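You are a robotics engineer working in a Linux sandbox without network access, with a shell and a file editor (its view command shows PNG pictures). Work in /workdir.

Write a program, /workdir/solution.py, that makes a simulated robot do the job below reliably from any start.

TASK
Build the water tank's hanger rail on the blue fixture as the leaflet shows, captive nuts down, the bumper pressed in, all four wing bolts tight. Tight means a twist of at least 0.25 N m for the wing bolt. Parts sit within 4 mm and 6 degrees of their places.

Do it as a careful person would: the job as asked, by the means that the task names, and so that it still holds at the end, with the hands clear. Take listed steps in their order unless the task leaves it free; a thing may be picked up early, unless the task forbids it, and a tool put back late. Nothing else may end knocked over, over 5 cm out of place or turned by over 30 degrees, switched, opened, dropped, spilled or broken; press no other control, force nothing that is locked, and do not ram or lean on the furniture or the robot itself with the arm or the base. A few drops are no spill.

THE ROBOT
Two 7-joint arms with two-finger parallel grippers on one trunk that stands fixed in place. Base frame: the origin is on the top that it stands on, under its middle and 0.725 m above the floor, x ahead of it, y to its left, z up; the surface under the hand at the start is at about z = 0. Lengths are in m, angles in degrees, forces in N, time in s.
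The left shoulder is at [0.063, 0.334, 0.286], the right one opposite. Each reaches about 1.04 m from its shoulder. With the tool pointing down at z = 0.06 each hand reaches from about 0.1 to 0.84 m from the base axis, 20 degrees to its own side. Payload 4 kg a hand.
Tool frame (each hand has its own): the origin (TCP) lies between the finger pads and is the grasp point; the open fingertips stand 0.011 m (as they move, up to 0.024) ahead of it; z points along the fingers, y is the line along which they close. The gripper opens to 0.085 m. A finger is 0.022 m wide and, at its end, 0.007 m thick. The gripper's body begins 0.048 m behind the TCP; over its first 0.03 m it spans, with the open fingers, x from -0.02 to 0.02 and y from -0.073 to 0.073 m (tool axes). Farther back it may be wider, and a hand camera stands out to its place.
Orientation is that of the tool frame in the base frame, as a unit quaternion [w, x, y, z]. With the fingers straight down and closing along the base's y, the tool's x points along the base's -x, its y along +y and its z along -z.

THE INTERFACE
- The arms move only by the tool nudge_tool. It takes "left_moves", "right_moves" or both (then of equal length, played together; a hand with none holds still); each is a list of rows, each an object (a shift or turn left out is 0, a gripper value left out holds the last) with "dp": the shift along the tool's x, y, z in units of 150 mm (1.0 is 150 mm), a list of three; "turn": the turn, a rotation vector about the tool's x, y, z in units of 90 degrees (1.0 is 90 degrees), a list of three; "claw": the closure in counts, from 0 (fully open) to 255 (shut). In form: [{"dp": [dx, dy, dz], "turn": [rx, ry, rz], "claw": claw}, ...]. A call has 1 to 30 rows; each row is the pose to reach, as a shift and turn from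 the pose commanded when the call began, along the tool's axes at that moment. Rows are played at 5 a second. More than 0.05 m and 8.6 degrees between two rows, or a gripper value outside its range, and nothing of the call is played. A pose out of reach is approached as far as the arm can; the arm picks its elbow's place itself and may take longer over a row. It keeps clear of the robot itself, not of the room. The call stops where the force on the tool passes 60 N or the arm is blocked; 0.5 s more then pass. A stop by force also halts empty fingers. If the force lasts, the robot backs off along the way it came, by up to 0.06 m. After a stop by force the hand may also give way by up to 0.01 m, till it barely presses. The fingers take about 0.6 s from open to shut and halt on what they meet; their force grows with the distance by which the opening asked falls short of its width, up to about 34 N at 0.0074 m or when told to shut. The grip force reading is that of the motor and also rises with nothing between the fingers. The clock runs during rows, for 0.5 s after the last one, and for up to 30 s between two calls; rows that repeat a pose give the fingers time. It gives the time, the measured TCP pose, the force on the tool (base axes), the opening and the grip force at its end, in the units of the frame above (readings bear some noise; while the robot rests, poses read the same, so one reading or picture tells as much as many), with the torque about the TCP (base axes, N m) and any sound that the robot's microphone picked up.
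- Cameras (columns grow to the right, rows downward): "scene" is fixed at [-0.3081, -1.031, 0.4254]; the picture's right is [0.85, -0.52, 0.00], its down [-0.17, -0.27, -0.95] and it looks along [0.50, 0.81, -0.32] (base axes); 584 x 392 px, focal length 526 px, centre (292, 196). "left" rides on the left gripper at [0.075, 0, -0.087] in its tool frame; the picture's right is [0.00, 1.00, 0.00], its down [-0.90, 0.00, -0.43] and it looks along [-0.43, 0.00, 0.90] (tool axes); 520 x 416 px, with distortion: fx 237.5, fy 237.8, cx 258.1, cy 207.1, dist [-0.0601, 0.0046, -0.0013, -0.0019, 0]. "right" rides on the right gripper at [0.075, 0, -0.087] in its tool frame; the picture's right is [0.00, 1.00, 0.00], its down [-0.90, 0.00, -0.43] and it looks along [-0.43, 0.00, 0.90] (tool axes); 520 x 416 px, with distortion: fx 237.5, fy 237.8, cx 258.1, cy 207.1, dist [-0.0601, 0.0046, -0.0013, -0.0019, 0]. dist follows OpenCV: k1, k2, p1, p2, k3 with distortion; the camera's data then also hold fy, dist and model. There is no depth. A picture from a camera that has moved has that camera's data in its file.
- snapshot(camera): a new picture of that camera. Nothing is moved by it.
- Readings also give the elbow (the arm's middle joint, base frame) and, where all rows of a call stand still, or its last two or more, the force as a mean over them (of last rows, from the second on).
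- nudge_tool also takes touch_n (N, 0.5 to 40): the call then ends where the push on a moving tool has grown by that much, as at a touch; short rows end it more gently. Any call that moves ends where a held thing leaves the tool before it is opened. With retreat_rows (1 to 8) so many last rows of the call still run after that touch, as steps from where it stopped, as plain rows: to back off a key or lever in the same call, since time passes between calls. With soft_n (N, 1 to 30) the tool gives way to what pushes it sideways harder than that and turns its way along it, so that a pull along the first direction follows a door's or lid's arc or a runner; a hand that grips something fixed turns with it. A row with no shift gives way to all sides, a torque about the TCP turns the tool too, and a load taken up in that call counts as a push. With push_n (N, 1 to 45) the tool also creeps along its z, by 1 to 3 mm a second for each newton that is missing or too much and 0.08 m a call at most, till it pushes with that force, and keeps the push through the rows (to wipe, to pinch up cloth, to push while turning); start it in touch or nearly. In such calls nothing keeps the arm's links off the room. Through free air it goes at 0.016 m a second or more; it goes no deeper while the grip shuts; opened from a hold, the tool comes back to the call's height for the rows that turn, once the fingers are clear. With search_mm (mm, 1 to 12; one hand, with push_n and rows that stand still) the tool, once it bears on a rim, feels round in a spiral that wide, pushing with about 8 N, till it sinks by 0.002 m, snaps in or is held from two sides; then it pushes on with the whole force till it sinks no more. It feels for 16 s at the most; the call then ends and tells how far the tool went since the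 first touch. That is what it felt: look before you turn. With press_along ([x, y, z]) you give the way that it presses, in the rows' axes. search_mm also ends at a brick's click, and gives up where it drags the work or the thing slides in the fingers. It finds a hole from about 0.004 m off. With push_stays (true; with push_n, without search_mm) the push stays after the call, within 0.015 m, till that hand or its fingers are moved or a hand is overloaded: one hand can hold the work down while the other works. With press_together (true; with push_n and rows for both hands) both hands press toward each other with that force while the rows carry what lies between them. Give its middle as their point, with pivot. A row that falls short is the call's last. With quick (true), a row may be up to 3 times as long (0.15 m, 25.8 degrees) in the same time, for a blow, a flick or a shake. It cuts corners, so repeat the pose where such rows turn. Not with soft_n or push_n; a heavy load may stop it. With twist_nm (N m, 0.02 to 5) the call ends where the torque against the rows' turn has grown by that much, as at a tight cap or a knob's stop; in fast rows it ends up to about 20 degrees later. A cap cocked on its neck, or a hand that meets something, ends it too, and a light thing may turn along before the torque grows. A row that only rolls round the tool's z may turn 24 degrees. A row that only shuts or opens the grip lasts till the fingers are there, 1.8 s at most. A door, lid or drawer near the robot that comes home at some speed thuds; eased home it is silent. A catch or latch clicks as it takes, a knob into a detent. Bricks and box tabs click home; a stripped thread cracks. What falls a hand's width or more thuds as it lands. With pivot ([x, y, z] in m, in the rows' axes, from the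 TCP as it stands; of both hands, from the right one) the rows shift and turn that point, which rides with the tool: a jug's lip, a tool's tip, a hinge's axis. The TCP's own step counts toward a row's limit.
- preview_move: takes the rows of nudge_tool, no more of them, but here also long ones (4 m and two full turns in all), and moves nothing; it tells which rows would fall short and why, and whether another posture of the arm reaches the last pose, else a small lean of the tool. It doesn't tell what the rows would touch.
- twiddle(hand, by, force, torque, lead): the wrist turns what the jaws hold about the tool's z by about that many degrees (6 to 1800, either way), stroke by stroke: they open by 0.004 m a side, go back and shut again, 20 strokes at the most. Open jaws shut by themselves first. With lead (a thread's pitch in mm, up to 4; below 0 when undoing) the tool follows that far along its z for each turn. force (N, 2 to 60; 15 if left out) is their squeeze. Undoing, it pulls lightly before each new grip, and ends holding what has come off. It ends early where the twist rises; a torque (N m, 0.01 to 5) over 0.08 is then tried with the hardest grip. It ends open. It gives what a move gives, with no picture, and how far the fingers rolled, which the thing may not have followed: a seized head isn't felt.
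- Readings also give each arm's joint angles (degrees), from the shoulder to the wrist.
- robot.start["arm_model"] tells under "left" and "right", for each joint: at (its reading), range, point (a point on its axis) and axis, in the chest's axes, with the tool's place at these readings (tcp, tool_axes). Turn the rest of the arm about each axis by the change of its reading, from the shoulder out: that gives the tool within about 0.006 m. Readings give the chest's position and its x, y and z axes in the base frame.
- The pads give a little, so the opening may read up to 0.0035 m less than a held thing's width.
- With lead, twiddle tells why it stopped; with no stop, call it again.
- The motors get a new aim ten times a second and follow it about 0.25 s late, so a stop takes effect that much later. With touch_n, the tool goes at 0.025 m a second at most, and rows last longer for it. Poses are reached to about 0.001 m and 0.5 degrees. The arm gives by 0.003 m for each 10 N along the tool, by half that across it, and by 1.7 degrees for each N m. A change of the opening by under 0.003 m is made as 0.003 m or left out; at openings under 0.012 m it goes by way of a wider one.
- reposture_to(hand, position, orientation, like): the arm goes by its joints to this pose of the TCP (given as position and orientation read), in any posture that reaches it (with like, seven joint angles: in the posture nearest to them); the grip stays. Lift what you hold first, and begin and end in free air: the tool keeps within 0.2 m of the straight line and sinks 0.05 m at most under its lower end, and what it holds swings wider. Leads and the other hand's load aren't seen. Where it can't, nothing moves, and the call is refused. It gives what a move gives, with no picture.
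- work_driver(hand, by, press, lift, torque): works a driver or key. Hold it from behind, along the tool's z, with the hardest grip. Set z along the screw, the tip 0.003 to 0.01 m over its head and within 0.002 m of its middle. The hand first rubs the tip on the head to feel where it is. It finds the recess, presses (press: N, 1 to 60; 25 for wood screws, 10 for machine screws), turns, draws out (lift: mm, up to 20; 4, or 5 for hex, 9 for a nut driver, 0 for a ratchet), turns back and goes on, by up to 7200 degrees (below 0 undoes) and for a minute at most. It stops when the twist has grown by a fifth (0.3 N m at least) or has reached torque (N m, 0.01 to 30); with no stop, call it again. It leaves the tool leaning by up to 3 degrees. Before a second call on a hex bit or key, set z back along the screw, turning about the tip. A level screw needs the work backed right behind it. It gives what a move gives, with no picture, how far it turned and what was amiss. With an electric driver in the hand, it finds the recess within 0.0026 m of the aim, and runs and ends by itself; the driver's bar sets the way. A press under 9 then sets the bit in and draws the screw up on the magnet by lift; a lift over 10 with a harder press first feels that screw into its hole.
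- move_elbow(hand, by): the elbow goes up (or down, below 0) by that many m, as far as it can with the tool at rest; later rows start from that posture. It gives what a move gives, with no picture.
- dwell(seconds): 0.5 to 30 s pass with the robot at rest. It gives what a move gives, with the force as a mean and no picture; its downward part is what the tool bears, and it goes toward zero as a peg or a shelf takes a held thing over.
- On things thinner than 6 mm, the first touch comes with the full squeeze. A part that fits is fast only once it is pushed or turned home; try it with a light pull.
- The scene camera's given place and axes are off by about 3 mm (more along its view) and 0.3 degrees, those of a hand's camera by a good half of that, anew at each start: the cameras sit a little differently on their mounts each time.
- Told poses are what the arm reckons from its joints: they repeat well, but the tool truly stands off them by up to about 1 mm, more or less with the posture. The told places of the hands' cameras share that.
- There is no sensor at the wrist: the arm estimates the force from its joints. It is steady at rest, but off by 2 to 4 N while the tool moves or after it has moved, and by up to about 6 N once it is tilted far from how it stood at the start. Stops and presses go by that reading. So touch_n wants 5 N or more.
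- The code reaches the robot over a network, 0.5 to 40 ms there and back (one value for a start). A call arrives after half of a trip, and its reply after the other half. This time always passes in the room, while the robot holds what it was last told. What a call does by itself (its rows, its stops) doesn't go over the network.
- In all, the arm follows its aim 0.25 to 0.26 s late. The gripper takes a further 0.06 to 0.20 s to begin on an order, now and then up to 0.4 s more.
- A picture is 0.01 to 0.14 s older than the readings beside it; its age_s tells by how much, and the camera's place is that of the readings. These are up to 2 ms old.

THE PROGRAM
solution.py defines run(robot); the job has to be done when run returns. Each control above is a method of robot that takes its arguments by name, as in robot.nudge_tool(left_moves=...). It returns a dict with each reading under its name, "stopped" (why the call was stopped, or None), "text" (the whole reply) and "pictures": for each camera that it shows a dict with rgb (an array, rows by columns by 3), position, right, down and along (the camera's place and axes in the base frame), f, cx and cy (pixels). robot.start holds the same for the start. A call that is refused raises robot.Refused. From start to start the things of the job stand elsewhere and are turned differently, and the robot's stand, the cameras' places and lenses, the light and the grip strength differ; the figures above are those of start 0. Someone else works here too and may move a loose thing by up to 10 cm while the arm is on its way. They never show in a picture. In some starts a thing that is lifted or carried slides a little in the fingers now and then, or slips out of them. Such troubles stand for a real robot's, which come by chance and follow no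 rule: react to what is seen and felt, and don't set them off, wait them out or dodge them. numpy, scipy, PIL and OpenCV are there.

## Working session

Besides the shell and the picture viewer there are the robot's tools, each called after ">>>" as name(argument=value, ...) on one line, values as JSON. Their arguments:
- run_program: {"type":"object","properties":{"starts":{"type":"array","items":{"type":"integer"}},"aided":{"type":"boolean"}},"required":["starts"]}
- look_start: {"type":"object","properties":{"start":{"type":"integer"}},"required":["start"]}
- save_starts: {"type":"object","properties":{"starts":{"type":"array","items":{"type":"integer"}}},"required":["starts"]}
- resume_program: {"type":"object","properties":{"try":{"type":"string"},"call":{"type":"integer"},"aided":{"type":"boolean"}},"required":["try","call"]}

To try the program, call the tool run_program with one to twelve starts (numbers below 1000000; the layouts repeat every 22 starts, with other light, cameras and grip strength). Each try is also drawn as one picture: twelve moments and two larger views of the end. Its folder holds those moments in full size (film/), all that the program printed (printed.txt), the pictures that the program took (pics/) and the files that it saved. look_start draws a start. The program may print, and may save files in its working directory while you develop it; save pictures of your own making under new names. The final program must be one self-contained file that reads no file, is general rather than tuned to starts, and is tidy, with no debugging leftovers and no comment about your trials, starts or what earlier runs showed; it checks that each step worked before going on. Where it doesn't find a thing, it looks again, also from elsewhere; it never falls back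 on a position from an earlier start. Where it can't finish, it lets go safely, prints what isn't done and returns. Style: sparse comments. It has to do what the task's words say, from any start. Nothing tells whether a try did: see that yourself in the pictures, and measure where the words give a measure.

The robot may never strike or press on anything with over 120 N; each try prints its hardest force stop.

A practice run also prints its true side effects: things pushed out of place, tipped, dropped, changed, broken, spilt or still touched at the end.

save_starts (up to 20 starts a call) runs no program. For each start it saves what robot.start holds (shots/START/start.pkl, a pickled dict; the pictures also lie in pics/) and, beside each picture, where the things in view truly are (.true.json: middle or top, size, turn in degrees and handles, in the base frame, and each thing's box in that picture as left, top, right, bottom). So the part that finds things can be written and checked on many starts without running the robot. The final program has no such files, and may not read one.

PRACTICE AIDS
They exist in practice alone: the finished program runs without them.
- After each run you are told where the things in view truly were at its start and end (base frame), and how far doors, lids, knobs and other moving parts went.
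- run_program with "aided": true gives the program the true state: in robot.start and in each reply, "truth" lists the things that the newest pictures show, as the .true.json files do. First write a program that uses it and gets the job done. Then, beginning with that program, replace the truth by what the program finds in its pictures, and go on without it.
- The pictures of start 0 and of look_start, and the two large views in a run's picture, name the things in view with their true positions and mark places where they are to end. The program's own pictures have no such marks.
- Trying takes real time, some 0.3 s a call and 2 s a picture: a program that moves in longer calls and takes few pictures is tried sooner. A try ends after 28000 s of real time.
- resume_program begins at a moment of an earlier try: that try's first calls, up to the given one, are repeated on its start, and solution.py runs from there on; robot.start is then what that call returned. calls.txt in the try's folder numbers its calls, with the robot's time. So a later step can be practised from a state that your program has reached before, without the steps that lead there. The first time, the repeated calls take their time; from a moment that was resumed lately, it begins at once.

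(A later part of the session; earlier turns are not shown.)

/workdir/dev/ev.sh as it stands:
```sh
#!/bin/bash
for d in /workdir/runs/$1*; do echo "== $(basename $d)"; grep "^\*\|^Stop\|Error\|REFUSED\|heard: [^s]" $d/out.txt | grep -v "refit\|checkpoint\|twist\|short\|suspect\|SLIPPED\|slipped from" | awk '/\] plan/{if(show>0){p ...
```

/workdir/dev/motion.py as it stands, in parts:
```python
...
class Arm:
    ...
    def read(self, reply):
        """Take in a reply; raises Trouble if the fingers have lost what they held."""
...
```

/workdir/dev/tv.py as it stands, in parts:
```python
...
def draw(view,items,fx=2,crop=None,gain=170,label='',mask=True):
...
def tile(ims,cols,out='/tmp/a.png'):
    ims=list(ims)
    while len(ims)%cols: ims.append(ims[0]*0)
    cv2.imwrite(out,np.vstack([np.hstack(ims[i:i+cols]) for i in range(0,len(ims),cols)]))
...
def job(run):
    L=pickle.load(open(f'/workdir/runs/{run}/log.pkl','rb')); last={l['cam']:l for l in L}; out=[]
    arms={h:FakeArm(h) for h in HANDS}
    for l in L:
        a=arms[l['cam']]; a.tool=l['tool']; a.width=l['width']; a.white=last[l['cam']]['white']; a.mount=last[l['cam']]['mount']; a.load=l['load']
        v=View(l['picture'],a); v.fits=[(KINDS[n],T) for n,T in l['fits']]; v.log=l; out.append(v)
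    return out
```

```bash
cd /workdir; dev/ev.sh 034 150; grep -n "twist" runs/034_start104/out.txt | head -20
```

```text
== 034_start101
[c176 p33] searched 0.0012
[c180 p34] plan pad left lean 0 grip 40 from (393.2 95.2 0.0|73.0 t0.0) to (210.1 -274.3 49.0|90.1 t0.0)
  c193 t414 repos l  p[363.5, -87.1, 157.2] f[-1.0, -2.0, -1.0] m[0.31, -0.04, 0.17] w0.0 g27 STOP stopped (left hand): the held thing left the tool h
[c216 p41] found pad (376.7 -62.7 7.6|80.3 t180.0) met 0.99 views 3 
[c216 p41] plan pad left lean -37 grip 40 from (376.7 -62.7 7.6|80.3 t180.0) to (370.0 -130.8 368.4|-90.0 t38.0)
[c216 p41] relay pad right lean 0 grip 40 from (376.7 -62.7 7.6|80.3 t180.0) to (209.9 -94.3 49.0|-89.9 t0.0)
[c250 p48] found pad (376.4 -62.8 7.6|80.5 t180.0) met 0.99 views 3 
[c250 p48] plan pad right lean 37 grip 40 from (376.4 -62.8 7.6|80.5 t180.0) to (350.8 150.0 368.4|-0.0 t38.0)
[c250 p48] relay pad left lean 37 grip 40 from (376.4 -62.8 7.6|80.5 t180.0) to (210.1 -274.3 49.0|-89.9 t0.0)
[c269 p49] TROUBLE no free way for the right arm
[c291 p55] found pad (376.5 -62.3 -0.3|80.5 t0.0) met 0.95 views 3 
[c291 p55] plan pad right lean 0 grip 40 from (376.5 -62.3 -0.3|80.5 t0.0) to (209.9 -94.3 49.0|90.1 t0.0)
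  c324 t786 repos l  p[298.3, -155.1, 166.5] f[0.0, 2.0, -1.0] m[-0.23, -0.01, 0.09] w0.0 g26 STOP stopped (left hand): the held thing left the tool h
[c347 p65] found pad (292.1 -123.8 7.6|100.7 t180.0) met 0.99 views 3 
[c347 p65] plan pad right lean -44 grip 40 from (292.1 -123.8 7.6|100.7 t180.0) to (370.0 204.6 317.8|90.0 t31.0)
[c347 p65] relay pad left lean -12 grip 40 from (292.1 -123.8 7.6|100.7 t180.0) to (210.1 -274.3 49.0|90.1 t0.0)
[c362 p66] TROUBLE no free way for the right arm
[c384 p72] found pad (293.1 -124.7 -0.5|100.8 t0.0) met 0.98 views 3 
[c384 p72] plan pad left lean -30 grip 40 from (293.1 -124.7 -0.5|100.8 t0.0) to (210.1 -274.3 49.0|-89.9 t0.0)
[c424 p78] SLID bracket 0.0049 0.6559
[c429 p79] plan bracket right lean 0 grip 4 from (368.2 -451.5 0.0|91.6 t0.0) to (209.9 -94.3 57.0|90.1 t0.0)
  c547 t1268 nudge r {'push_n': 10, 'search_mm': 4} p[215.7, -323.9, 119.3] f[3.0, 0.0, 0.0] m[0.02, 0.36, 0.16] w4.3 g31 STOP stopped in row 3 (right
[c547 p100] searched -0.0011
[c550 p101] plan wing bolt right lean -22 grip 4 from (116.5 -484.5 41.0|114.3 t0.0) to (210.0 -229.3 78.0|165.1 t0.0)
[c638 p113] TROUBLE the fingers missed the wings of a bolt
Stopped: a wing bolt does not get tight
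== 034_start102
[c100 p21] searched -0.0001
[c103 p22] plan anchor plate left lean 0 grip 40 from (174.0 609.3 25.0|89.1 t0.0) to (210.0 80.0 41.0|-90.0 t0.0)
[c191 p35] draw pad (432.1 517.2 0.0|104.4 t0.0) left (458.5 523.9 25.5|14.4 t158.0) [-0.034 -0.009  0.   ]
[c203 p37] plan pad left lean -37 grip 40 from (420.5 514.2 0.0|104.4 t0.0) to (209.9 305.0 49.0|-90.0 t0.0)
[c242 p44] found pad (418.0 511.3 0.6|102.7 t0.0) met 0.99 views 3 
[c242 p44] plan pad left lean -30 grip 40 from (418.0 511.3 0.6|102.7 t0.0) to (209.9 305.0 49.0|-90.0 t0.0)
[c284 p50] SLID bracket 0.0044 0.5402
[c291 p51] plan bracket right lean 0 grip 4 from (285.4 -50.3 0.0|103.0 t0.0) to (210.0 125.0 57.0|90.0 t0.0)
[c321 p58] found bracket (286.0 -48.0 -0.6|103.2 t0.0) met 0.93 views 3 
[c321 p58] plan bracket right lean 12 grip 4 from (286.0 -48.0 -0.6|103.2 t0.0) to (210.0 125.0 57.0|90.0 t0.0)
[c464 p80] TROUBLE a wing bolt does not lie right
[c484 p86] found wing bolt (216.9 347.5 79.9|156.8 t15.0) met 0.68 views 3 
[c495 p89] found wing bolt (173.7 258.0 23.7|68.9 t180.0) met 0.69 views 3 
[c495 p89] plan wing bolt left lean 0 grip 4 from (192.6 -197.0 41.0|85.8 t0.0) to (210.0 80.0 78.0|75.0 t0.0)
Stopped: there is no way to handle a wing bolt
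== 034_start103
[c508 p76] TROUBLE the fingers missed the wings of a bolt
[c550 p77] TROUBLE the fingers missed the wings of a bolt
Stopped: a wing bolt does not get tight
== 034_start104
[c63 p15] searched -0.0001
[c66 p16] plan anchor plate left lean -30 grip 40 from (199.4 495.4 25.0|76.3 t0.0) to (209.3 259.9 41.0|-90.0 t0.0)
[c142 p28] SLID rail 0.0060 0.8466
[c149 p29] plan bumper right lean -12 grip 24 from (304.8 -244.0 16.0|0.0 t0.0) to (209.3 214.9 49.0|-15.0 t0.0)
[c168 p31] searched 0.0015
[c172 p32] plan pad left lean -37 grip 40 from (322.7 504.5 0.0|101.6 t0.0) to (209.4 304.9 49.0|90.0 t0.0)
  c204 t442 repos l  p[412.3, 493.9, 148.2] f[-1.0, 0.0, -1.0] m[0.08, -0.17, 0.0] w0.0 g25 STOP stopped (left hand): the held thing left the tool hea
[c225 p42] found pad (410.5 493.3 0.3|85.3 t0.0) met 0.99 views 3 
[c225 p42] plan pad left lean 0 grip 40 from (410.5 493.3 0.3|85.3 t0.0) to (209.3 124.9 49.0|90.0 t0.0)
[c335 p60] TROUBLE a bush does not lie right
[c358 p66] found bush (211.6 259.1 66.1|0.5 t22.1) met 0.86 views 3 
[c358 p66] plan bush left lean 0 grip 24 from (211.6 259.1 66.1|0.5 t22.1) to (209.3 79.9 61.0|-15.0 t0.0)
[c481 p84] searched 0.0075
[c484 p85] plan wing bolt right lean 0 grip 4 from (194.3 -94.3 41.0|105.3 t0.0) to (209.3 169.9 78.0|150.0 t0.0)
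[c757 p93] TROUBLE the fingers missed the wings of a bolt
572:  c517 t1082 nudge r {'twist_nm': 0.4, 'push_n': 4} p[208.9, 170.1, 117.4] f[-2.0, -2.0, 4.0] m[0.19, 0.09, -0.02] w4.4 g29  
576:  c521 t1097 nudge r {'twist_nm': 0.4, 'push_n': 4} p[208.3, 171.2, 115.0] f[-2.0, 0.0, 3.0] m[0.16, 0.29, 0.16] w4.4 g29  
580:  c525 t1111 nudge r {'twist_nm': 0.4, 'push_n': 4} p[208.7, 170.0, 114.8] f[-4.0, 2.0, 4.0] m[0.46, 0.41, 0.14] w4.4 g29  
584:  c529 t1129 nudge r {'twist_nm': 0.4, 'push_n': 4} p[207.3, 170.2, 113.7] f[-7.0, 4.0, 2.0] m[0.35, 0.41, 0.22] w4.4 g29  
588:  c533 t1145 nudge r {'twist_nm': 0.4, 'push_n': 4} p[207.5, 170.7, 113.6] f[-9.0, 4.0, 4.0] m[0.42, 0.66, 0.18] w4.4 g29  
592:  c537 t1155 nudge r {'twist_nm': 0.4, 'push_n': 4} p[221.5, 159.4, 114.1] f[1.0, -2.0, 1.0] m[-0.01, 0.08, -0.02] w4.4 g29 STOP stopped in row 2 (right hand): the torque grew by the amount asked 
594:* [c538 p90] twist 0.0500 (220.8 158.4 114.1|133.0 t178.7) (209.9 169.4 74.2|138.1 t0.0)
596:  c540 t1163 nudge r {'twist_nm': 0.4, 'push_n': 4} p[203.5, 161.3, 115.5] f[-0.0, -2.0, 1.0] m[0.54, 0.45, -0.03] w4.8 g29 STOP stopped in row 6 (right hand): the torque grew by the amount asked 
598:* [c541 p90] twist 0.1700 (202.5 162.4 115.5|31.4 t178.5) (209.9 169.4 74.7|36.3 t0.0)
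600:  c543 t1167 nudge r {'twist_nm': 0.4, 'push_n': 4} p[199.9, 171.0, 116.5] f[-5.0, 14.0, 3.0] m[0.46, 0.1, 0.4] w4.8 g29  
604:  c547 t1183 nudge r {'twist_nm': 0.4, 'push_n': 4} p[203.1, 165.1, 114.1] f[1.0, 1.0, -0.0] m[0.28, 0.15, 0.19] w4.4 g29 STOP stopped in row 8 (right hand): the torque grew by the amount asked 
606:* [c548 p90] twist 0.0500 (203.3 166.0 114.1|20.4 t178.6) (209.9 169.4 75.1|25.4 t0.0)
608:  c550 t1186 nudge r {'twist_nm': 0.4, 'push_n': 4} p[202.3, 171.4, 113.5] f[-1.0, 8.0, 3.0] m[0.47, 0.29, 0.31] w4.4 g29  
612:  c554 t1202 nudge r {'twist_nm': 0.4, 'push_n': 4} p[208.2, 169.7, 112.3] f[-3.0, 7.0, 2.0] m[0.72, 0.22, 0.15] w4.4 g29  
616:  c558 t1216 nudge r {'twist_nm': 0.4, 'push_n': 4} p[206.5, 170.0, 111.4] f[-7.0, 8.0, 4.0] m[0.56, 0.37, 0.31] w4.4 g29  
620:  c562 t1233 nudge r {'twist_nm': 0.4, 'push_n': 4} p[206.1, 171.4, 113.2] f[-1.0, -1.0, 1.0] m[0.16, -0.03, 0.43] w4.4 g29 STOP stopped in row 10 (right hand): the torque grew by the amount asked 
622:* [c563 p90] twist 0.3600 (206.3 172.2 113.3|-18.6 t179.7) (209.9 169.4 72.8|-13.6 t0.0)
626:  c567 t1248 nudge r {'twist_nm': 0.4, 'push_n': 4} p[209.9, 169.1, 110.4] f[3.0, -1.0, 2.0] m[0.53, 0.25, 0.05] w4.4 g29  
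630:  c571 t1262 nudge r {'twist_nm': 0.4, 'push_n': 4} p[208.7, 170.0, 110.9] f[-3.0, -0.0, 2.0] m[0.14, 0.02, 0.2] w4.4 g30  
634:  c575 t1274 nudge r {'twist_nm': 0.4, 'push_n': 4} p[209.5, 169.2, 112.0] f[1.0, -1.0, 2.0] m[0.0, 0.31, -0.12] w4.4 g29 STOP stopped in row 3 (right hand): the torque grew by the amount asked 
```

```bash
cd /workdir; awk '/c59[0-9] |c6[0-9][0-9] /' runs/034_start101/out.txt | cut -c1-175 | sed 's/nudge //; s/(right hand)//; s/(left hand)//' | tail -62
```

```text
  c602 t1363 r {'touch_n': 10} p[210.2, -49.1, 149.4] f[3.0, 0.0, -1.0] m[-0.24, 0.44, -0.02] w4.3 g30  
  c603 t1364 r {'touch_n': 10} p[210.2, -49.0, 150.6] f[2.0, 0.0, -2.0] m[-0.25, 0.31, -0.09] w4.3 g30  
  c604 t1364 r {'touch_n': 10} p[210.2, -49.7, 149.3] f[0.0, -1.0, -3.0] m[-0.01, 0.1, -0.07] w4.3 g31  
  c605 t1368 r {'touch_n': 8} p[209.0, -50.4, 123.3] f[2.0, -0.0, -2.0] m[0.06, 0.29, 0.06] w4.3 g31  
* [c605 p110] short 0.0052
  c606 t1369 r  p[209.0, -50.3, 123.4] f[1.0, 1.0, -1.0] m[-0.12, 0.18, 0.06] w14.0 g0  
  c607 t1370 r  p[209.5, -50.2, 164.0] f[2.0, -1.0, -0.0] m[-0.03, 0.16, -0.09] w14.0 g0  
* [c608 p111] refit wing bolt (208.8 -49.8 77.9|120.0 t2.5) d(-1.0 -0.5 -0.1|-2.5 -0.1 -0.1) met 0.71 n111 
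  c609 t1373 repos r  p[181.3, -179.8, 208.1] f[1.0, 0.0, -2.0] m[-0.21, 0.1, -0.05] w14.0 g0  
* [c611 p112] refit wing bolt (209.6 -50.4 77.7|120.5 t4.1) d(-0.3 -1.2 -0.3|4.0 0.7 0.3) met 0.80 n98 
* [c611 p112] refit wing bolt (210.0 -140.4 78.1|165.0 t0.9) d(0.0 -1.1 0.1|0.1 0.9 -0.1) met 0.83 n93 
* [c611 p112] refit wing bolt (209.6 -229.2 78.2|168.0 t1.2) d(-0.4 0.0 0.2|-1.0 0.7 2.9) met 0.72 n102 
* [c611 p112] refit wing bolt (210.6 -316.6 77.3|135.6 t1.5) d(0.5 2.7 -0.7|0.3 -1.5 0.6) met 0.83 n87 
  c612 t1382 repos r  p[162.7, -612.2, 305.5] f[2.0, 1.0, -2.0] m[-0.34, 0.31, -0.17] w14.0 g0  
  c613 t1383 l  p[355.1, 278.0, 305.9] f[2.0, 0.0, -2.0] m[-0.14, 0.0, 0.0] w20.2 g0  
  c614 t1388 repos l  p[210.3, -139.7, 163.1] f[2.0, 2.0, -2.0] m[-0.16, 0.27, 0.17] w20.2 g0  
  c615 t1391 l  p[210.4, -138.6, 163.1] f[0.0, 1.0, -1.0] m[-0.15, -0.23, 0.13] w20.2 g0  
  c617 t1393 l  p[210.6, -139.1, 163.9] f[1.0, 1.0, -2.0] m[-0.06, -0.04, 0.14] w20.2 g0  
  c618 t1394 l  p[210.7, -138.7, 139.8] f[1.0, 2.0, -1.0] m[-0.36, -0.13, 0.04] w20.2 g0  
  c619 t1396 l {'touch_n': 10} p[211.0, -139.6, 118.0] f[1.0, 3.0, -1.0] m[-0.34, 0.07, 0.18] w20.2 g0  
  c620 t1397 l  p[210.9, -139.6, 117.9] f[1.0, 2.0, -1.0] m[-0.23, 0.19, 0.18] w4.3 g31  
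  c621 t1402 l {'twist_nm': 0.4, 'push_n': 4} p[209.2, -139.8, 117.5] f[-0.0, 2.0, 3.0] m[-0.08, 0.29, 0.02] w4.3 g31  
  c622 t1404 l  p[209.3, -139.9, 117.5] f[2.0, 2.0, -2.0] m[-0.14, 0.16, 0.0] w47.9 g0  
  c623 t1410 l  p[212.0, -138.9, 114.6] f[1.0, 2.0, -1.0] m[-0.48, 0.11, 0.1] w47.9 g0  
  c624 t1411 l  p[212.0, -138.7, 115.8] f[1.0, 2.0, 1.0] m[-0.35, 0.15, 0.09] w4.3 g31  
  c625 t1416 l {'twist_nm': 0.4, 'push_n': 4} p[208.6, -139.8, 115.4] f[-3.0, 2.0, 3.0] m[-0.14, 0.23, 0.19] w4.3 g30  
  c626 t1418 l  p[208.5, -139.8, 115.3] f[2.0, 2.0, -3.0] m[-0.15, 0.08, 0.15] w47.9 g0  
  c627 t1424 l  p[213.5, -138.1, 114.4] f[0.0, 2.0, -2.0] m[-0.22, -0.14, 0.12] w47.9 g0  
  c628 t1426 l  p[213.8, -138.2, 114.9] f[0.0, 3.0, -1.0] m[-0.26, -0.2, 0.06] w4.3 g31  
  c629 t1431 l {'twist_nm': 0.4, 'push_n': 4} p[207.6, -140.1, 114.5] f[-7.0, 3.0, 4.0] m[-0.57, 0.3, 0.22] w4.3 g31  
  c630 t1432 l  p[207.4, -140.0, 114.4] f[2.0, 2.0, -1.0] m[-0.39, 0.01, 0.14] w47.9 g0  
  c631 t1439 l  p[217.1, -137.7, 113.7] f[2.0, 2.0, -2.0] m[-0.24, 0.25, 0.08] w47.9 g0  
  c632 t1440 l  p[217.4, -137.3, 114.0] f[1.0, 5.0, 1.0] m[-0.49, 0.09, 0.11] w4.3 g31  
  c633 t1446 l {'twist_nm': 0.4, 'push_n': 4} p[206.0, -140.6, 114.9] f[-13.0, -0.0, 6.0] m[-0.37, 0.52, 0.08] w4.3 g31  
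  c634 t1448 l  p[205.9, -140.5, 114.7] f[-0.0, 2.0, -2.0] m[-0.4, -0.11, 0.04] w47.9 g0  
  c635 t1454 l  p[221.2, -136.1, 111.8] f[2.0, 1.0, -2.0] m[-0.04, 0.06, 0.02] w47.9 g0  
  c636 t1456 l  p[221.1, -135.7, 111.7] f[1.0, 2.0, -2.0] m[-0.12, 0.06, 0.05] w38.9 g34  
  c637 t1456 l  p[221.1, -135.7, 111.7] f[2.0, 2.0, -2.0] m[-0.15, 0.09, 0.04] w49.3 g0  
  c638 t1457 l  p[221.1, -135.6, 139.9] f[1.0, 2.0, -2.0] m[-0.15, 0.02, 0.08] w49.3 g0  
* [c638 p113] TROUBLE the fingers missed the wings of a bolt
  c639 t1458 l  p[221.4, -135.9, 139.1] f[2.0, 1.0, -2.0] m[-0.07, 0.14, 0.12] w20.2 g0  
  c640 t1463 repos l  p[210.4, -139.5, 163.4] f[1.0, 2.0, -1.0] m[-0.23, 0.13, 0.05] w20.2 g0  
  c641 t1467 l  p[210.4, -139.1, 162.2] f[2.0, 2.0, -1.0] m[-0.17, 0.33, -0.1] w20.2 g0  
  c643 t1469 l  p[210.3, -139.1, 162.6] f[1.0, 2.0, -1.0] m[-0.35, 0.21, 0.08] w20.2 g0  
  c644 t1470 l  p[210.8, -138.9, 139.2] f[1.0, 1.0, -2.0] m[-0.39, -0.01, 0.03] w20.2 g0  
  c645 t1471 l {'touch_n': 10} p[211.2, -138.6, 124.3] f[1.0, 3.0, -0.0] m[-0.24, 0.03, 0.09] w20.2 g0 STOP stopped in row 7 : the force on the tool changed b
  c646 t1472 l  p[211.2, -138.6, 124.1] f[0.0, 2.0, -2.0] m[-0.27, 0.01, 0.09] w29.9 g0  
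  c647 t1473 l  p[210.8, -138.9, 142.0] f[1.0, 2.0, -2.0] m[-0.19, -0.03, 0.06] w29.9 g0  
* [c647 p114] TROUBLE the left hand fell short: stopped in row 7 : the force on the tool changed by as much as was asked; the commanded pose now lies on the row's l
  c648 t1474 l  p[210.9, -139.0, 141.8] f[1.0, 2.0, -2.0] m[-0.19, -0.05, 0.06] w20.2 g0  
  c649 t1478 repos l  p[210.6, -139.2, 163.2] f[1.0, 2.0, -2.0] m[-0.23, 0.05, 0.03] w20.2 g0  
  c650 t1482 l  p[210.8, -139.0, 162.8] f[0.0, 1.0, -2.0] m[-0.12, -0.06, -0.04] w20.2 g0  
  c652 t1483 l  p[210.4, -138.9, 162.0] f[1.0, 0.0, -3.0] m[-0.08, 0.04, -0.02] w20.2 g0  
  c653 t1484 l  p[210.2, -139.7, 139.6] f[1.0, 2.0, -3.0] m[-0.26, 0.11, 0.04] w20.2 g0  
  c654 t1486 l {'touch_n': 10} p[210.4, -139.2, 124.5] f[0.0, 2.0, -1.0] m[-0.1, 0.0, 0.15] w20.5 g0 STOP stopped in row 7 : the force on the tool changed by 
  c655 t1487 l  p[210.4, -139.2, 124.4] f[0.0, 1.0, -2.0] m[-0.11, 0.01, 0.15] w30.2 g0  
  c656 t1488 l  p[210.2, -139.2, 141.9] f[1.0, 2.0, -2.0] m[-0.31, 0.08, -0.09] w30.2 g0  
* [c656 p115] TROUBLE the left hand fell short: stopped in row 7 : the force on the tool changed by as much as was asked; the commanded pose now lies on the row's l
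  c657 t1489 l  p[210.2, -139.3, 141.8] f[1.0, 2.0, -2.0] m[-0.28, 0.11, -0.09] w42.5 g0  
  c658 t1490 r  p[162.7, -612.0, 305.4] f[3.0, -0.0, -3.0] m[-0.23, 0.4, -0.13] w25.9 g0  
  c659 t1494 repos l  p[355.2, 277.5, 306.2] f[1.0, 1.0, -2.0] m[0.02, -0.25, 0.18] w42.5 g0  
  c660 t1496 repos r  p[162.8, -612.5, 306.0] f[1.0, 1.0, -2.0] m[-0.34, 0.14, -0.11] w25.9 g0  
```

```bash
cd /workdir; n=$(grep -n "c42[0-9] " runs/034_start103/out.txt | head -1 | cut -d: -f1); sed -n "$n,\$p" runs/034_start103/out.txt | cut -c1-165 | sed "s/nudge //; s/(right hand)//; s/(left hand)//; s/{'twist_nm': 0.4, 'push_n': 4}/TW/" | grep -v "w4\.[0-9] g[23][0-9] *$\|w4[78]\.. g" | head -70; grep -n "TW\|twist_nm" runs/034_start103/out.txt | cut -c1-130 | sed "s/{'twist_nm': 0.4, 'push_n': 4}/TW/"
```

```text
* [c421 p74] refit wing bolt (210.0 -49.8 78.1|134.9 t1.6) d(0.1 -0.3 0.1|1.2 1.0 -0.2) met 0.77 n89 
* [c421 p74] refit wing bolt (210.6 -139.9 78.2|165.7 t1.6) d(0.6 -0.4 0.2|-1.5 -0.4 0.6) met 0.83 n88 
* [c421 p74] refit wing bolt (210.4 -228.6 78.1|164.5 t2.9) d(0.3 1.0 0.1|1.2 2.6 -0.5) met 0.83 n103 
* [c421 p74] refit wing bolt (210.2 -318.9 77.7|134.9 t1.0) d(-0.1 0.7 -0.3|0.5 -0.9 -0.1) met 0.82 n87 
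* checkpoint 421
  c422 t780 repos r  p[162.3, -611.9, 305.1] f[0.0, 0.0, -2.0] m[0.03, 0.13, 0.13] w14.0 g0  
  c423 t781 l  p[354.8, 278.0, 306.0] f[-0.0, -1.0, -1.0] m[0.28, -0.1, 0.03] w20.3 g0  
  c424 t784 repos l  p[210.5, -140.8, 163.1] f[-0.0, 1.0, 0.0] m[-0.11, -0.06, 0.01] w20.3 g0  
  c425 t787 l  p[211.3, -139.0, 163.7] f[0.0, 1.0, -1.0] m[-0.09, 0.0, 0.05] w20.3 g0  
  c427 t788 l  p[211.4, -140.6, 163.3] f[-0.0, 1.0, -1.0] m[-0.18, -0.06, 0.15] w20.3 g0  
  c428 t789 l  p[211.0, -139.7, 140.1] f[-1.0, 1.0, -1.0] m[-0.07, -0.16, 0.09] w20.3 g0  
  c429 t791 l {'touch_n': 10} p[210.6, -139.9, 118.4] f[-1.0, 1.0, -0.0] m[-0.08, -0.13, 0.02] w20.3 g0  
  c430 t792 l  p[210.5, -139.8, 118.4] f[-1.0, 1.0, 0.0] m[-0.06, -0.16, 0.01] w4.6 g40  
  c431 t797 l TW p[210.9, -139.9, 117.8] f[-1.0, 3.0, 6.0] m[0.11, -0.19, 0.17] w4.6 g40  
  c434 t807 l  p[210.1, -140.2, 115.3] f[-1.0, -0.0, 2.0] m[0.21, -0.21, -0.04] w4.6 g40  
  c435 t814 l TW p[211.2, -140.0, 114.5] f[-1.0, 0.0, 4.0] m[0.3, -0.06, -0.03] w4.6 g40  
  c438 t823 l  p[209.8, -140.6, 115.1] f[-1.0, 1.0, -1.0] m[-0.05, -0.13, 0.07] w4.6 g40  
  c439 t829 l TW p[211.6, -140.1, 114.2] f[1.0, 2.0, 4.0] m[0.05, -0.06, 0.04] w4.6 g40  
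  c442 t838 l  p[210.0, -140.3, 114.0] f[-2.0, 0.0, 0.0] m[-0.12, -0.4, 0.11] w4.6 g41  
  c443 t843 l TW p[211.1, -140.0, 113.3] f[1.0, 4.0, 5.0] m[-0.04, -0.35, 0.17] w4.6 g41  
  c446 t852 l  p[209.7, -140.1, 113.5] f[0.0, 0.0, -1.0] m[0.01, 0.04, 0.08] w4.6 g40  
  c447 t857 l TW p[211.6, -139.9, 112.4] f[1.0, 3.0, 3.0] m[-0.09, -0.31, 0.03] w4.6 g41  
  c450 t866 l  p[208.7, -140.2, 113.0] f[-0.0, -0.0, -1.0] m[0.03, -0.13, 0.07] w4.6 g41  
  c451 t871 l TW p[212.1, -139.7, 112.2] f[3.0, 0.0, 3.0] m[0.2, -0.53, 0.04] w4.6 g40  
  c454 t880 l  p[207.8, -140.8, 111.7] f[-0.0, 0.0, 1.0] m[0.1, -0.1, -0.01] w4.6 g40  
  c455 t886 l TW p[211.9, -140.0, 110.9] f[3.0, 3.0, 4.0] m[0.02, -0.64, 0.0] w4.6 g41  
  c458 t895 l  p[207.6, -140.8, 112.1] f[-2.0, 0.0, -1.0] m[0.13, -0.34, -0.07] w4.6 g41  
  c459 t902 l TW p[211.2, -140.1, 111.4] f[4.0, 4.0, 3.0] m[0.15, -0.3, 0.0] w4.6 g40  
  c462 t911 l  p[206.8, -141.1, 110.5] f[-1.0, 1.0, 0.0] m[0.0, -0.31, 0.05] w4.6 g41  
  c463 t917 l TW p[211.7, -139.9, 110.0] f[5.0, 3.0, 2.0] m[0.03, -0.48, -0.06] w4.6 g41  
  c466 t926 l  p[206.1, -140.9, 110.6] f[1.0, 0.0, 0.0] m[-0.04, 0.04, 0.0] w4.6 g41  
  c467 t931 l TW p[209.9, -140.5, 110.7] f[4.0, 2.0, 4.0] m[0.05, -0.35, 0.07] w4.6 g41  
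  c470 t940 l  p[207.3, -141.0, 109.2] f[-2.0, 0.0, -1.0] m[-0.1, -0.31, -0.06] w4.6 g41  
  c471 t946 l TW p[210.8, -140.3, 108.7] f[4.0, 2.0, 4.0] m[-0.15, -0.18, 0.09] w4.6 g40  
  c474 t955 l  p[207.4, -140.8, 108.2] f[-1.0, -2.0, 1.0] m[-0.21, 0.13, -0.1] w4.6 g40  
  c475 t964 l TW p[210.7, -140.0, 107.5] f[3.0, -0.0, 6.0] m[0.34, -0.2, 0.04] w4.6 g41  
  c478 t972 l  p[207.6, -140.6, 108.0] f[-1.0, 1.0, -0.0] m[-0.02, -0.07, -0.03] w4.6 g41  
  c479 t975 l TW p[207.8, -139.4, 107.9] f[0.0, 0.0, -0.0] m[0.2, 0.04, -0.28] w4.6 g41 STOP stopped in row 4 : the torq
  c480 t976 l  p[207.9, -139.5, 107.9] f[-1.0, -0.0, -1.0] m[-0.08, -0.06, 1.01] w4.9 g41  
* [c480 p75] twist 1.0100 (207.9 -139.5 107.9|-41.1 t179.6) (210.9 -140.0 68.9|-38.1 t0.0)
  c481 t977 l  p[208.0, -139.5, 107.8] f[-0.0, 0.0, -0.0] m[-0.01, -0.03, 0.14] w19.9 g0  
  c482 t978 l  p[207.7, -139.0, 142.3] f[0.0, -0.0, -0.0] m[0.17, 0.05, 0.05] w19.9 g0  
* checkpoint 482
  c483 t979 l  p[207.7, -139.0, 141.8] f[0.0, -0.0, -0.0] m[0.17, 0.04, 0.06] w19.9 g0  
  c484 t981 repos l  p[210.3, -229.2, 162.9] f[-1.0, 1.0, 0.0] m[-0.09, -0.15, -0.1] w19.9 g0  
  c485 t982 l  p[210.5, -229.1, 163.2] f[-1.0, 1.0, 0.0] m[-0.08, -0.17, -0.09] w19.9 g0  
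  c487 t983 l  p[211.7, -229.6, 163.3] f[-1.0, 1.0, 1.0] m[-0.1, -0.03, -0.09] w19.9 g0  
  c488 t984 l  p[210.5, -229.7, 140.6] f[-1.0, 0.0, -0.0] m[0.18, -0.19, 0.13] w19.9 g0  
  c489 t986 l {'touch_n': 10} p[210.4, -229.1, 118.6] f[-0.0, -1.0, 0.0] m[0.29, -0.12, 0.11] w19.9 g0  
  c490 t987 l  p[210.3, -229.4, 118.6] f[-0.0, -2.0, -0.0] m[0.23, -0.08, 0.13] w4.6 g41  
  c491 t990 l TW p[209.0, -230.3, 118.2] f[-5.0, -2.0, 3.0] m[0.13, -0.42, -0.03] w4.6 g40  
  c494 t999 l  p[210.4, -228.4, 115.6] f[-3.0, -0.0, 1.0] m[0.12, 0.08, 0.02] w4.6 g40  
  c495 t1005 l TW p[210.0, -230.1, 115.1] f[-3.0, 0.0, 3.0] m[-0.23, -0.04, -0.02] w4.6 g40  
  c498 t1014 l  p[210.9, -228.0, 114.9] f[-1.0, 0.0, 0.0] m[0.06, 0.1, 0.06] w4.6 g40  
  c499 t1019 l TW p[210.4, -230.5, 114.2] f[-4.0, -1.0, 4.0] m[0.1, -0.19, 0.05] w4.6 g40  
  c502 t1028 l  p[211.1, -228.3, 115.3] f[-1.0, 0.0, 3.0] m[0.16, 0.06, 0.0] w4.6 g41  
  c503 t1034 l TW p[209.0, -232.4, 113.3] f[-3.0, -7.0, 6.0] m[-0.05, 0.07, 0.08] w4.6 g40  
  c506 t1043 l  p[212.7, -222.9, 109.3] f[-2.0, 3.0, -0.0] m[0.14, 0.06, -0.12] w14.3 g44  
  c507 t1044 l  p[214.4, -223.7, 110.5] f[-1.0, 0.0, -1.0] m[0.1, -0.07, -0.13] w24.1 g0  
  c508 t1045 l  p[214.4, -223.7, 141.5] f[-1.0, -1.0, -2.0] m[0.15, -0.23, -0.06] w24.1 g0  
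* [c508 p76] TROUBLE the fingers missed the wings of a bolt
* checkpoint 508
  c509 t1046 l  p[214.4, -223.8, 141.1] f[-1.0, -1.0, -2.0] m[0.16, -0.27, -0.06] w19.9 g0  
  c510 t1051 repos l  p[210.9, -229.7, 163.0] f[-0.0, 1.0, -1.0] m[0.03, -0.06, 0.1] w19.9 g0  
  c511 t1054 l  p[211.2, -228.9, 162.4] f[0.0, -1.0, 0.0] m[0.29, 0.23, 0.01] w19.9 g0  
  c513 t1056 l  p[209.4, -229.4, 162.8] f[0.0, -0.0, -0.0] m[0.11, 0.14, -0.04] w19.9 g0  
  c514 t1057 l  p[211.2, -229.4, 140.2] f[1.0, -0.0, -1.0] m[0.19, 0.2, 0.06] w19.9 g0  
  c515 t1059 l {'touch_n': 10} p[210.7, -229.3, 117.0] f[0.0, 0.0, 1.0] m[0.18, 0.01, 0.03] w19.9 g0  
  c516 t1060 l  p[210.8, -229.3, 117.0] f[1.0, -0.0, 1.0] m[0.21, 0.02, 0.0] w4.6 g40  
  c517 t1061 l TW p[210.8, -229.3, 117.0] f[-0.0, 2.0, 4.0] m[0.05, 0.06, -0.02] w4.6 g40  
489:  c431 t797 nudge l TW p[210.9, -139.9, 117.8] f[-1.0, 3.0, 6.0] m[0.11, -0.19, 0.17] w4.6 g40  
493:  c435 t814 nudge l TW p[211.2, -140.0, 114.5] f[-1.0, 0.0, 4.0] m[0.3, -0.06, -0.03] w4.6 g40  
497:  c439 t829 nudge l TW p[211.6, -140.1, 114.2] f[1.0, 2.0, 4.0] m[0.05, -0.06, 0.04] w4.6 g40  
501:  c443 t843 nudge l TW p[211.1, -140.0, 113.3] f[1.0, 4.0, 5.0] m[-0.04, -0.35, 0.17] w4.6 g41  
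505:  c447 t857 nudge l TW p[211.6, -139.9, 112.4] f[1.0, 3.0, 3.0] m[-0.09, -0.31, 0.03] w4.6 g41  
509:  c451 t871 nudge l TW p[212.1, -139.7, 112.2] f[3.0, 0.0, 3.0] m[0.2, -0.53, 0.04] w4.6 g40  
513:  c455 t886 nudge l TW p[211.9, -140.0, 110.9] f[3.0, 3.0, 4.0] m[0.02, -0.64, 0.0] w4.6 g41  
517:  c459 t902 nudge l TW p[211.2, -140.1, 111.4] f[4.0, 4.0, 3.0] m[0.15, -0.3, 0.0] w4.6 g40  
521:  c463 t917 nudge l TW p[211.7, -139.9, 110.0] f[5.0, 3.0, 2.0] m[0.03, -0.48, -0.06] w4.6 g41  
525:  c467 t931 nudge l TW p[209.9, -140.5, 110.7] f[4.0, 2.0, 4.0] m[0.05, -0.35, 0.07] w4.6 g41  
529:  c471 t946 nudge l TW p[210.8, -140.3, 108.7] f[4.0, 2.0, 4.0] m[-0.15, -0.18, 0.09] w4.6 g40  
533:  c475 t964 nudge l TW p[210.7, -140.0, 107.5] f[3.0, -0.0, 6.0] m[0.34, -0.2, 0.04] w4.6 g41  
537:  c479 t975 nudge l TW p[207.8, -139.4, 107.9] f[0.0, 0.0, -0.0] m[0.2, 0.04, -0.28] w4.6 g41 STOP
550:  c491 t990 nudge l TW p[209.0, -230.3, 118.2] f[-5.0, -2.0, 3.0] m[0.13, -0.42, -0.03] w4.6 g40  
554:  c495 t1005 nudge l TW p[210.0, -230.1, 115.1] f[-3.0, 0.0, 3.0] m[-0.23, -0.04, -0.02] w4.6 g40 
558:  c499 t1019 nudge l TW p[210.4, -230.5, 114.2] f[-4.0, -1.0, 4.0] m[0.1, -0.19, 0.05] w4.6 g40  
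562:  c503 t1034 nudge l TW p[209.0, -232.4, 113.3] f[-3.0, -7.0, 6.0] m[-0.05, 0.07, 0.08] w4.6 g40  
577:  c517 t1061 nudge l TW p[210.8, -229.3, 117.0] f[-0.0, 2.0, 4.0] m[0.05, 0.06, -0.02] w4.6 g40  
581:  c521 t1076 nudge l TW p[210.2, -229.4, 117.2] f[-2.0, 2.0, 5.0] m[0.22, -0.29, -0.07] w4.6 g41  
585:  c525 t1090 nudge l TW p[210.5, -229.8, 112.7] f[-1.0, 0.0, 2.0] m[0.26, 0.02, 0.04] w4.6 g41  
589:  c529 t1105 nudge l TW p[210.3, -230.1, 111.8] f[-2.0, 0.0, 5.0] m[-0.03, -0.06, -0.02] w4.6 g40 
593:  c533 t1120 nudge l TW p[210.8, -230.1, 111.2] f[-3.0, -0.0, 4.0] m[0.02, -0.42, 0.07] w4.6 g40  
597:  c537 t1136 nudge l TW p[210.2, -230.7, 110.5] f[-1.0, -5.0, 4.0] m[0.1, 0.05, 0.14] w4.6 g40  
601:  c541 t1151 nudge l TW p[209.9, -231.9, 108.9] f[-2.0, -7.0, 2.0] m[0.01, -0.14, 0.1] w4.6 g41  
605:  c545 t1168 nudge l TW p[208.9, -233.2, 109.1] f[-3.0, -17.0, 4.0] m[-0.17, -0.19, -0.12] w4.6 g4
```

```bash
cd /workdir; cat > /tmp/b.py <<'E'
exec(open('/workdir/dev/tv.py').read())
V=job('034_start101'); W=job('034_start102')
ims=[draw(V[i],[],2,((260,215),160,160),label='101 p%d'%i,mask=False) for i in (113,114,115,100)]
ims+=[draw(W[i],[],2,((260,215),160,160),label='102 p%d c%d'%(i,W[i].log['call']),mask=False) for i in (63,64,65,66,77,78,79,80)]
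tile(ims,4)
E
python3 /tmp/b.py; grep "^\*" runs/034_start102/out.txt | sed -n '/p62\]/,/p80\]/p' | grep -v "checkpoint" | cut -c1-135 | grep "bush\|short\|bolt" | head -50
```

```text
* [c345 p62] plan bush right lean 12 grip 24 from (138.6 -84.8 30.0|85.8 t0.0) to (209.9 350.0 61.0|15.0 t0.0) cost 1.6
* [c350 p63] refit bush (139.0 -84.4 30.0|85.8 t0.0) d(0.5 0.4 0.0|0.0 0.0 0.0) met 0.96 n67 
* [c360 p64] refit bush (210.4 349.8 105.7|14.8 t0.2) d(-0.2 -0.5 -0.1|0.2 0.1 0.0) met 0.73 n44 
* [c360 p64] refit bush (210.5 349.7 105.4|14.8 t0.2) d(-0.1 -0.6 -0.4|0.2 0.1 -0.0) met 0.69 n45 
* [c363 p64] short 0.0114
* [c366 p65] refit bush (210.6 348.9 61.2|15.0 t3.2) d(0.7 -1.1 0.2|3.1 1.0 -0.0) met 0.84 n66 
* [c366 p65] plan bush left lean -12 grip 24 from (134.7 -138.6 30.0|85.8 t0.0) to (210.0 170.0 61.0|75.0 t0.0) cost 1.6
* [c376 p66] refit bush (134.9 -138.7 30.0|85.8 t0.0) d(0.3 -0.1 0.0|0.0 0.0 0.0) met 0.92 n69 
* [c384 p67] refit bush (209.5 170.6 107.2|75.1 t0.3) d(-0.3 0.4 0.8|0.2 0.2 0.0) met 0.74 n53 
* [c384 p67] refit bush (209.6 170.5 107.4|75.1 t0.3) d(-0.2 0.2 1.0|0.1 0.1 -0.0) met 0.78 n53 
* [c386 p67] short 0.0118
* [c389 p68] refit bush (209.2 169.7 60.5|75.0 t0.7) d(-0.8 -0.3 -0.5|0.6 0.2 -0.0) met 0.91 n69 
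* [c389 p68] plan bush right lean 0 grip 24 from (142.5 -30.9 30.0|85.8 t0.0) to (210.0 260.0 61.0|90.0 t0.0) cost 1.0
* [c396 p69] refit bush (142.9 -30.1 30.0|85.8 t0.0) d(0.4 0.8 0.0|0.0 0.0 0.0) met 0.96 n69 
* [c404 p70] refit bush (210.1 259.4 106.0|89.9 t0.2) d(-0.1 0.0 -0.3|-0.0 0.0 0.0) met 0.58 n49 
* [c404 p70] refit bush (210.3 259.7 105.4|89.9 t0.1) d(0.2 0.3 -0.9|0.0 -0.0 -0.0) met 0.59 n49 
* [c407 p70] short 0.0106
* [c410 p71] refit bush (209.7 260.7 60.4|90.0 t2.6) d(-0.3 0.7 -0.6|1.5 -2.1 -0.0) met 0.94 n69 
* [c410 p71] plan bush left lean 0 grip 24 from (130.7 -192.5 30.0|85.8 t0.0) to (210.0 80.0 61.0|60.0 t0.0) cost 1.2
* [c418 p72] refit bush (131.2 -192.1 30.0|85.8 t0.0) d(0.4 0.4 0.0|0.0 0.0 0.0) met 0.89 n69 
* [c426 p73] refit bush (209.7 79.8 105.6|59.7 t0.3) d(0.3 0.1 -0.1|0.0 0.0 -0.0) met 0.60 n53 
* [c426 p73] refit bush (209.7 80.0 105.4|59.7 t0.3) d(0.3 0.3 -0.3|0.0 0.0 0.0) met 0.60 n53 
* [c429 p73] short 0.0121
* [c432 p74] refit bush (210.1 80.1 60.8|60.0 t2.4) d(0.1 0.1 -0.2|2.3 -0.3 0.0) met 0.93 n69 
* [c436 p75] refit bush (210.0 79.1 60.9|60.0 t1.2) d(0.0 -1.0 -0.1|-1.0 0.7 -0.0) met 0.94 n69 
* [c436 p75] refit bush (209.6 169.0 60.8|75.0 t0.5) d(-0.4 -1.1 -0.2|0.3 -0.3 0.0) met 0.97 n67 
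* [c436 p75] refit bush (208.9 350.4 61.4|15.1 t8.5) d(-1.0 0.4 0.4|7.9 2.9 0.0) met 0.97 n68 
* [c436 p75] refit bush (209.4 259.9 60.7|90.0 t2.0) d(-0.5 -0.1 -0.3|0.8 -1.8 0.0) met 0.97 n65 
* [c439 p76] refit bush (210.0 348.9 61.2|15.0 t4.5) d(0.0 -1.2 0.2|4.5 0.5 0.0) met 1.00 n64 
* [c439 p76] plan wing bolt right lean -12 grip 4 from (196.5 -143.1 41.0|85.8 t0.0) to (209.9 350.0 78.0|-30.0 t0.0) cost 1.7
* [c444 p77] refit wing bolt (197.7 -142.2 41.0|85.7 t0.0) d(1.2 1.0 0.0|0.0 0.0 -0.2) met 0.82 n109 
* [c452 p78] refit wing bolt (209.8 349.8 126.1|-29.9 t0.2) d(0.0 0.3 -0.0|0.2 0.3 0.0) met 0.68 n67 
* [c452 p78] refit wing bolt (209.4 350.0 124.4|-29.9 t0.9) d(-0.3 0.5 -1.7|0.5 0.9 0.0) met 0.74 n69 
* [c452 p78] refit bush (209.3 349.1 61.0|15.0 t0.0) d(-0.7 -0.9 0.0|0.0 0.0 -0.0) met 0.77 n66 
* [c454 p78] short 0.0063
* [c457 p79] refit wing bolt (209.6 349.0 77.7|-26.6 t4.8) d(-0.3 -1.0 -0.3|0.3 -4.8 3.5) met 0.47 n106 
* [c464 p80] refit wing bolt (209.3 348.9 78.5|-30.2 t3.4) d(-0.6 -1.1 0.5|3.1 -1.3 -0.3) met 0.48 n108 
```

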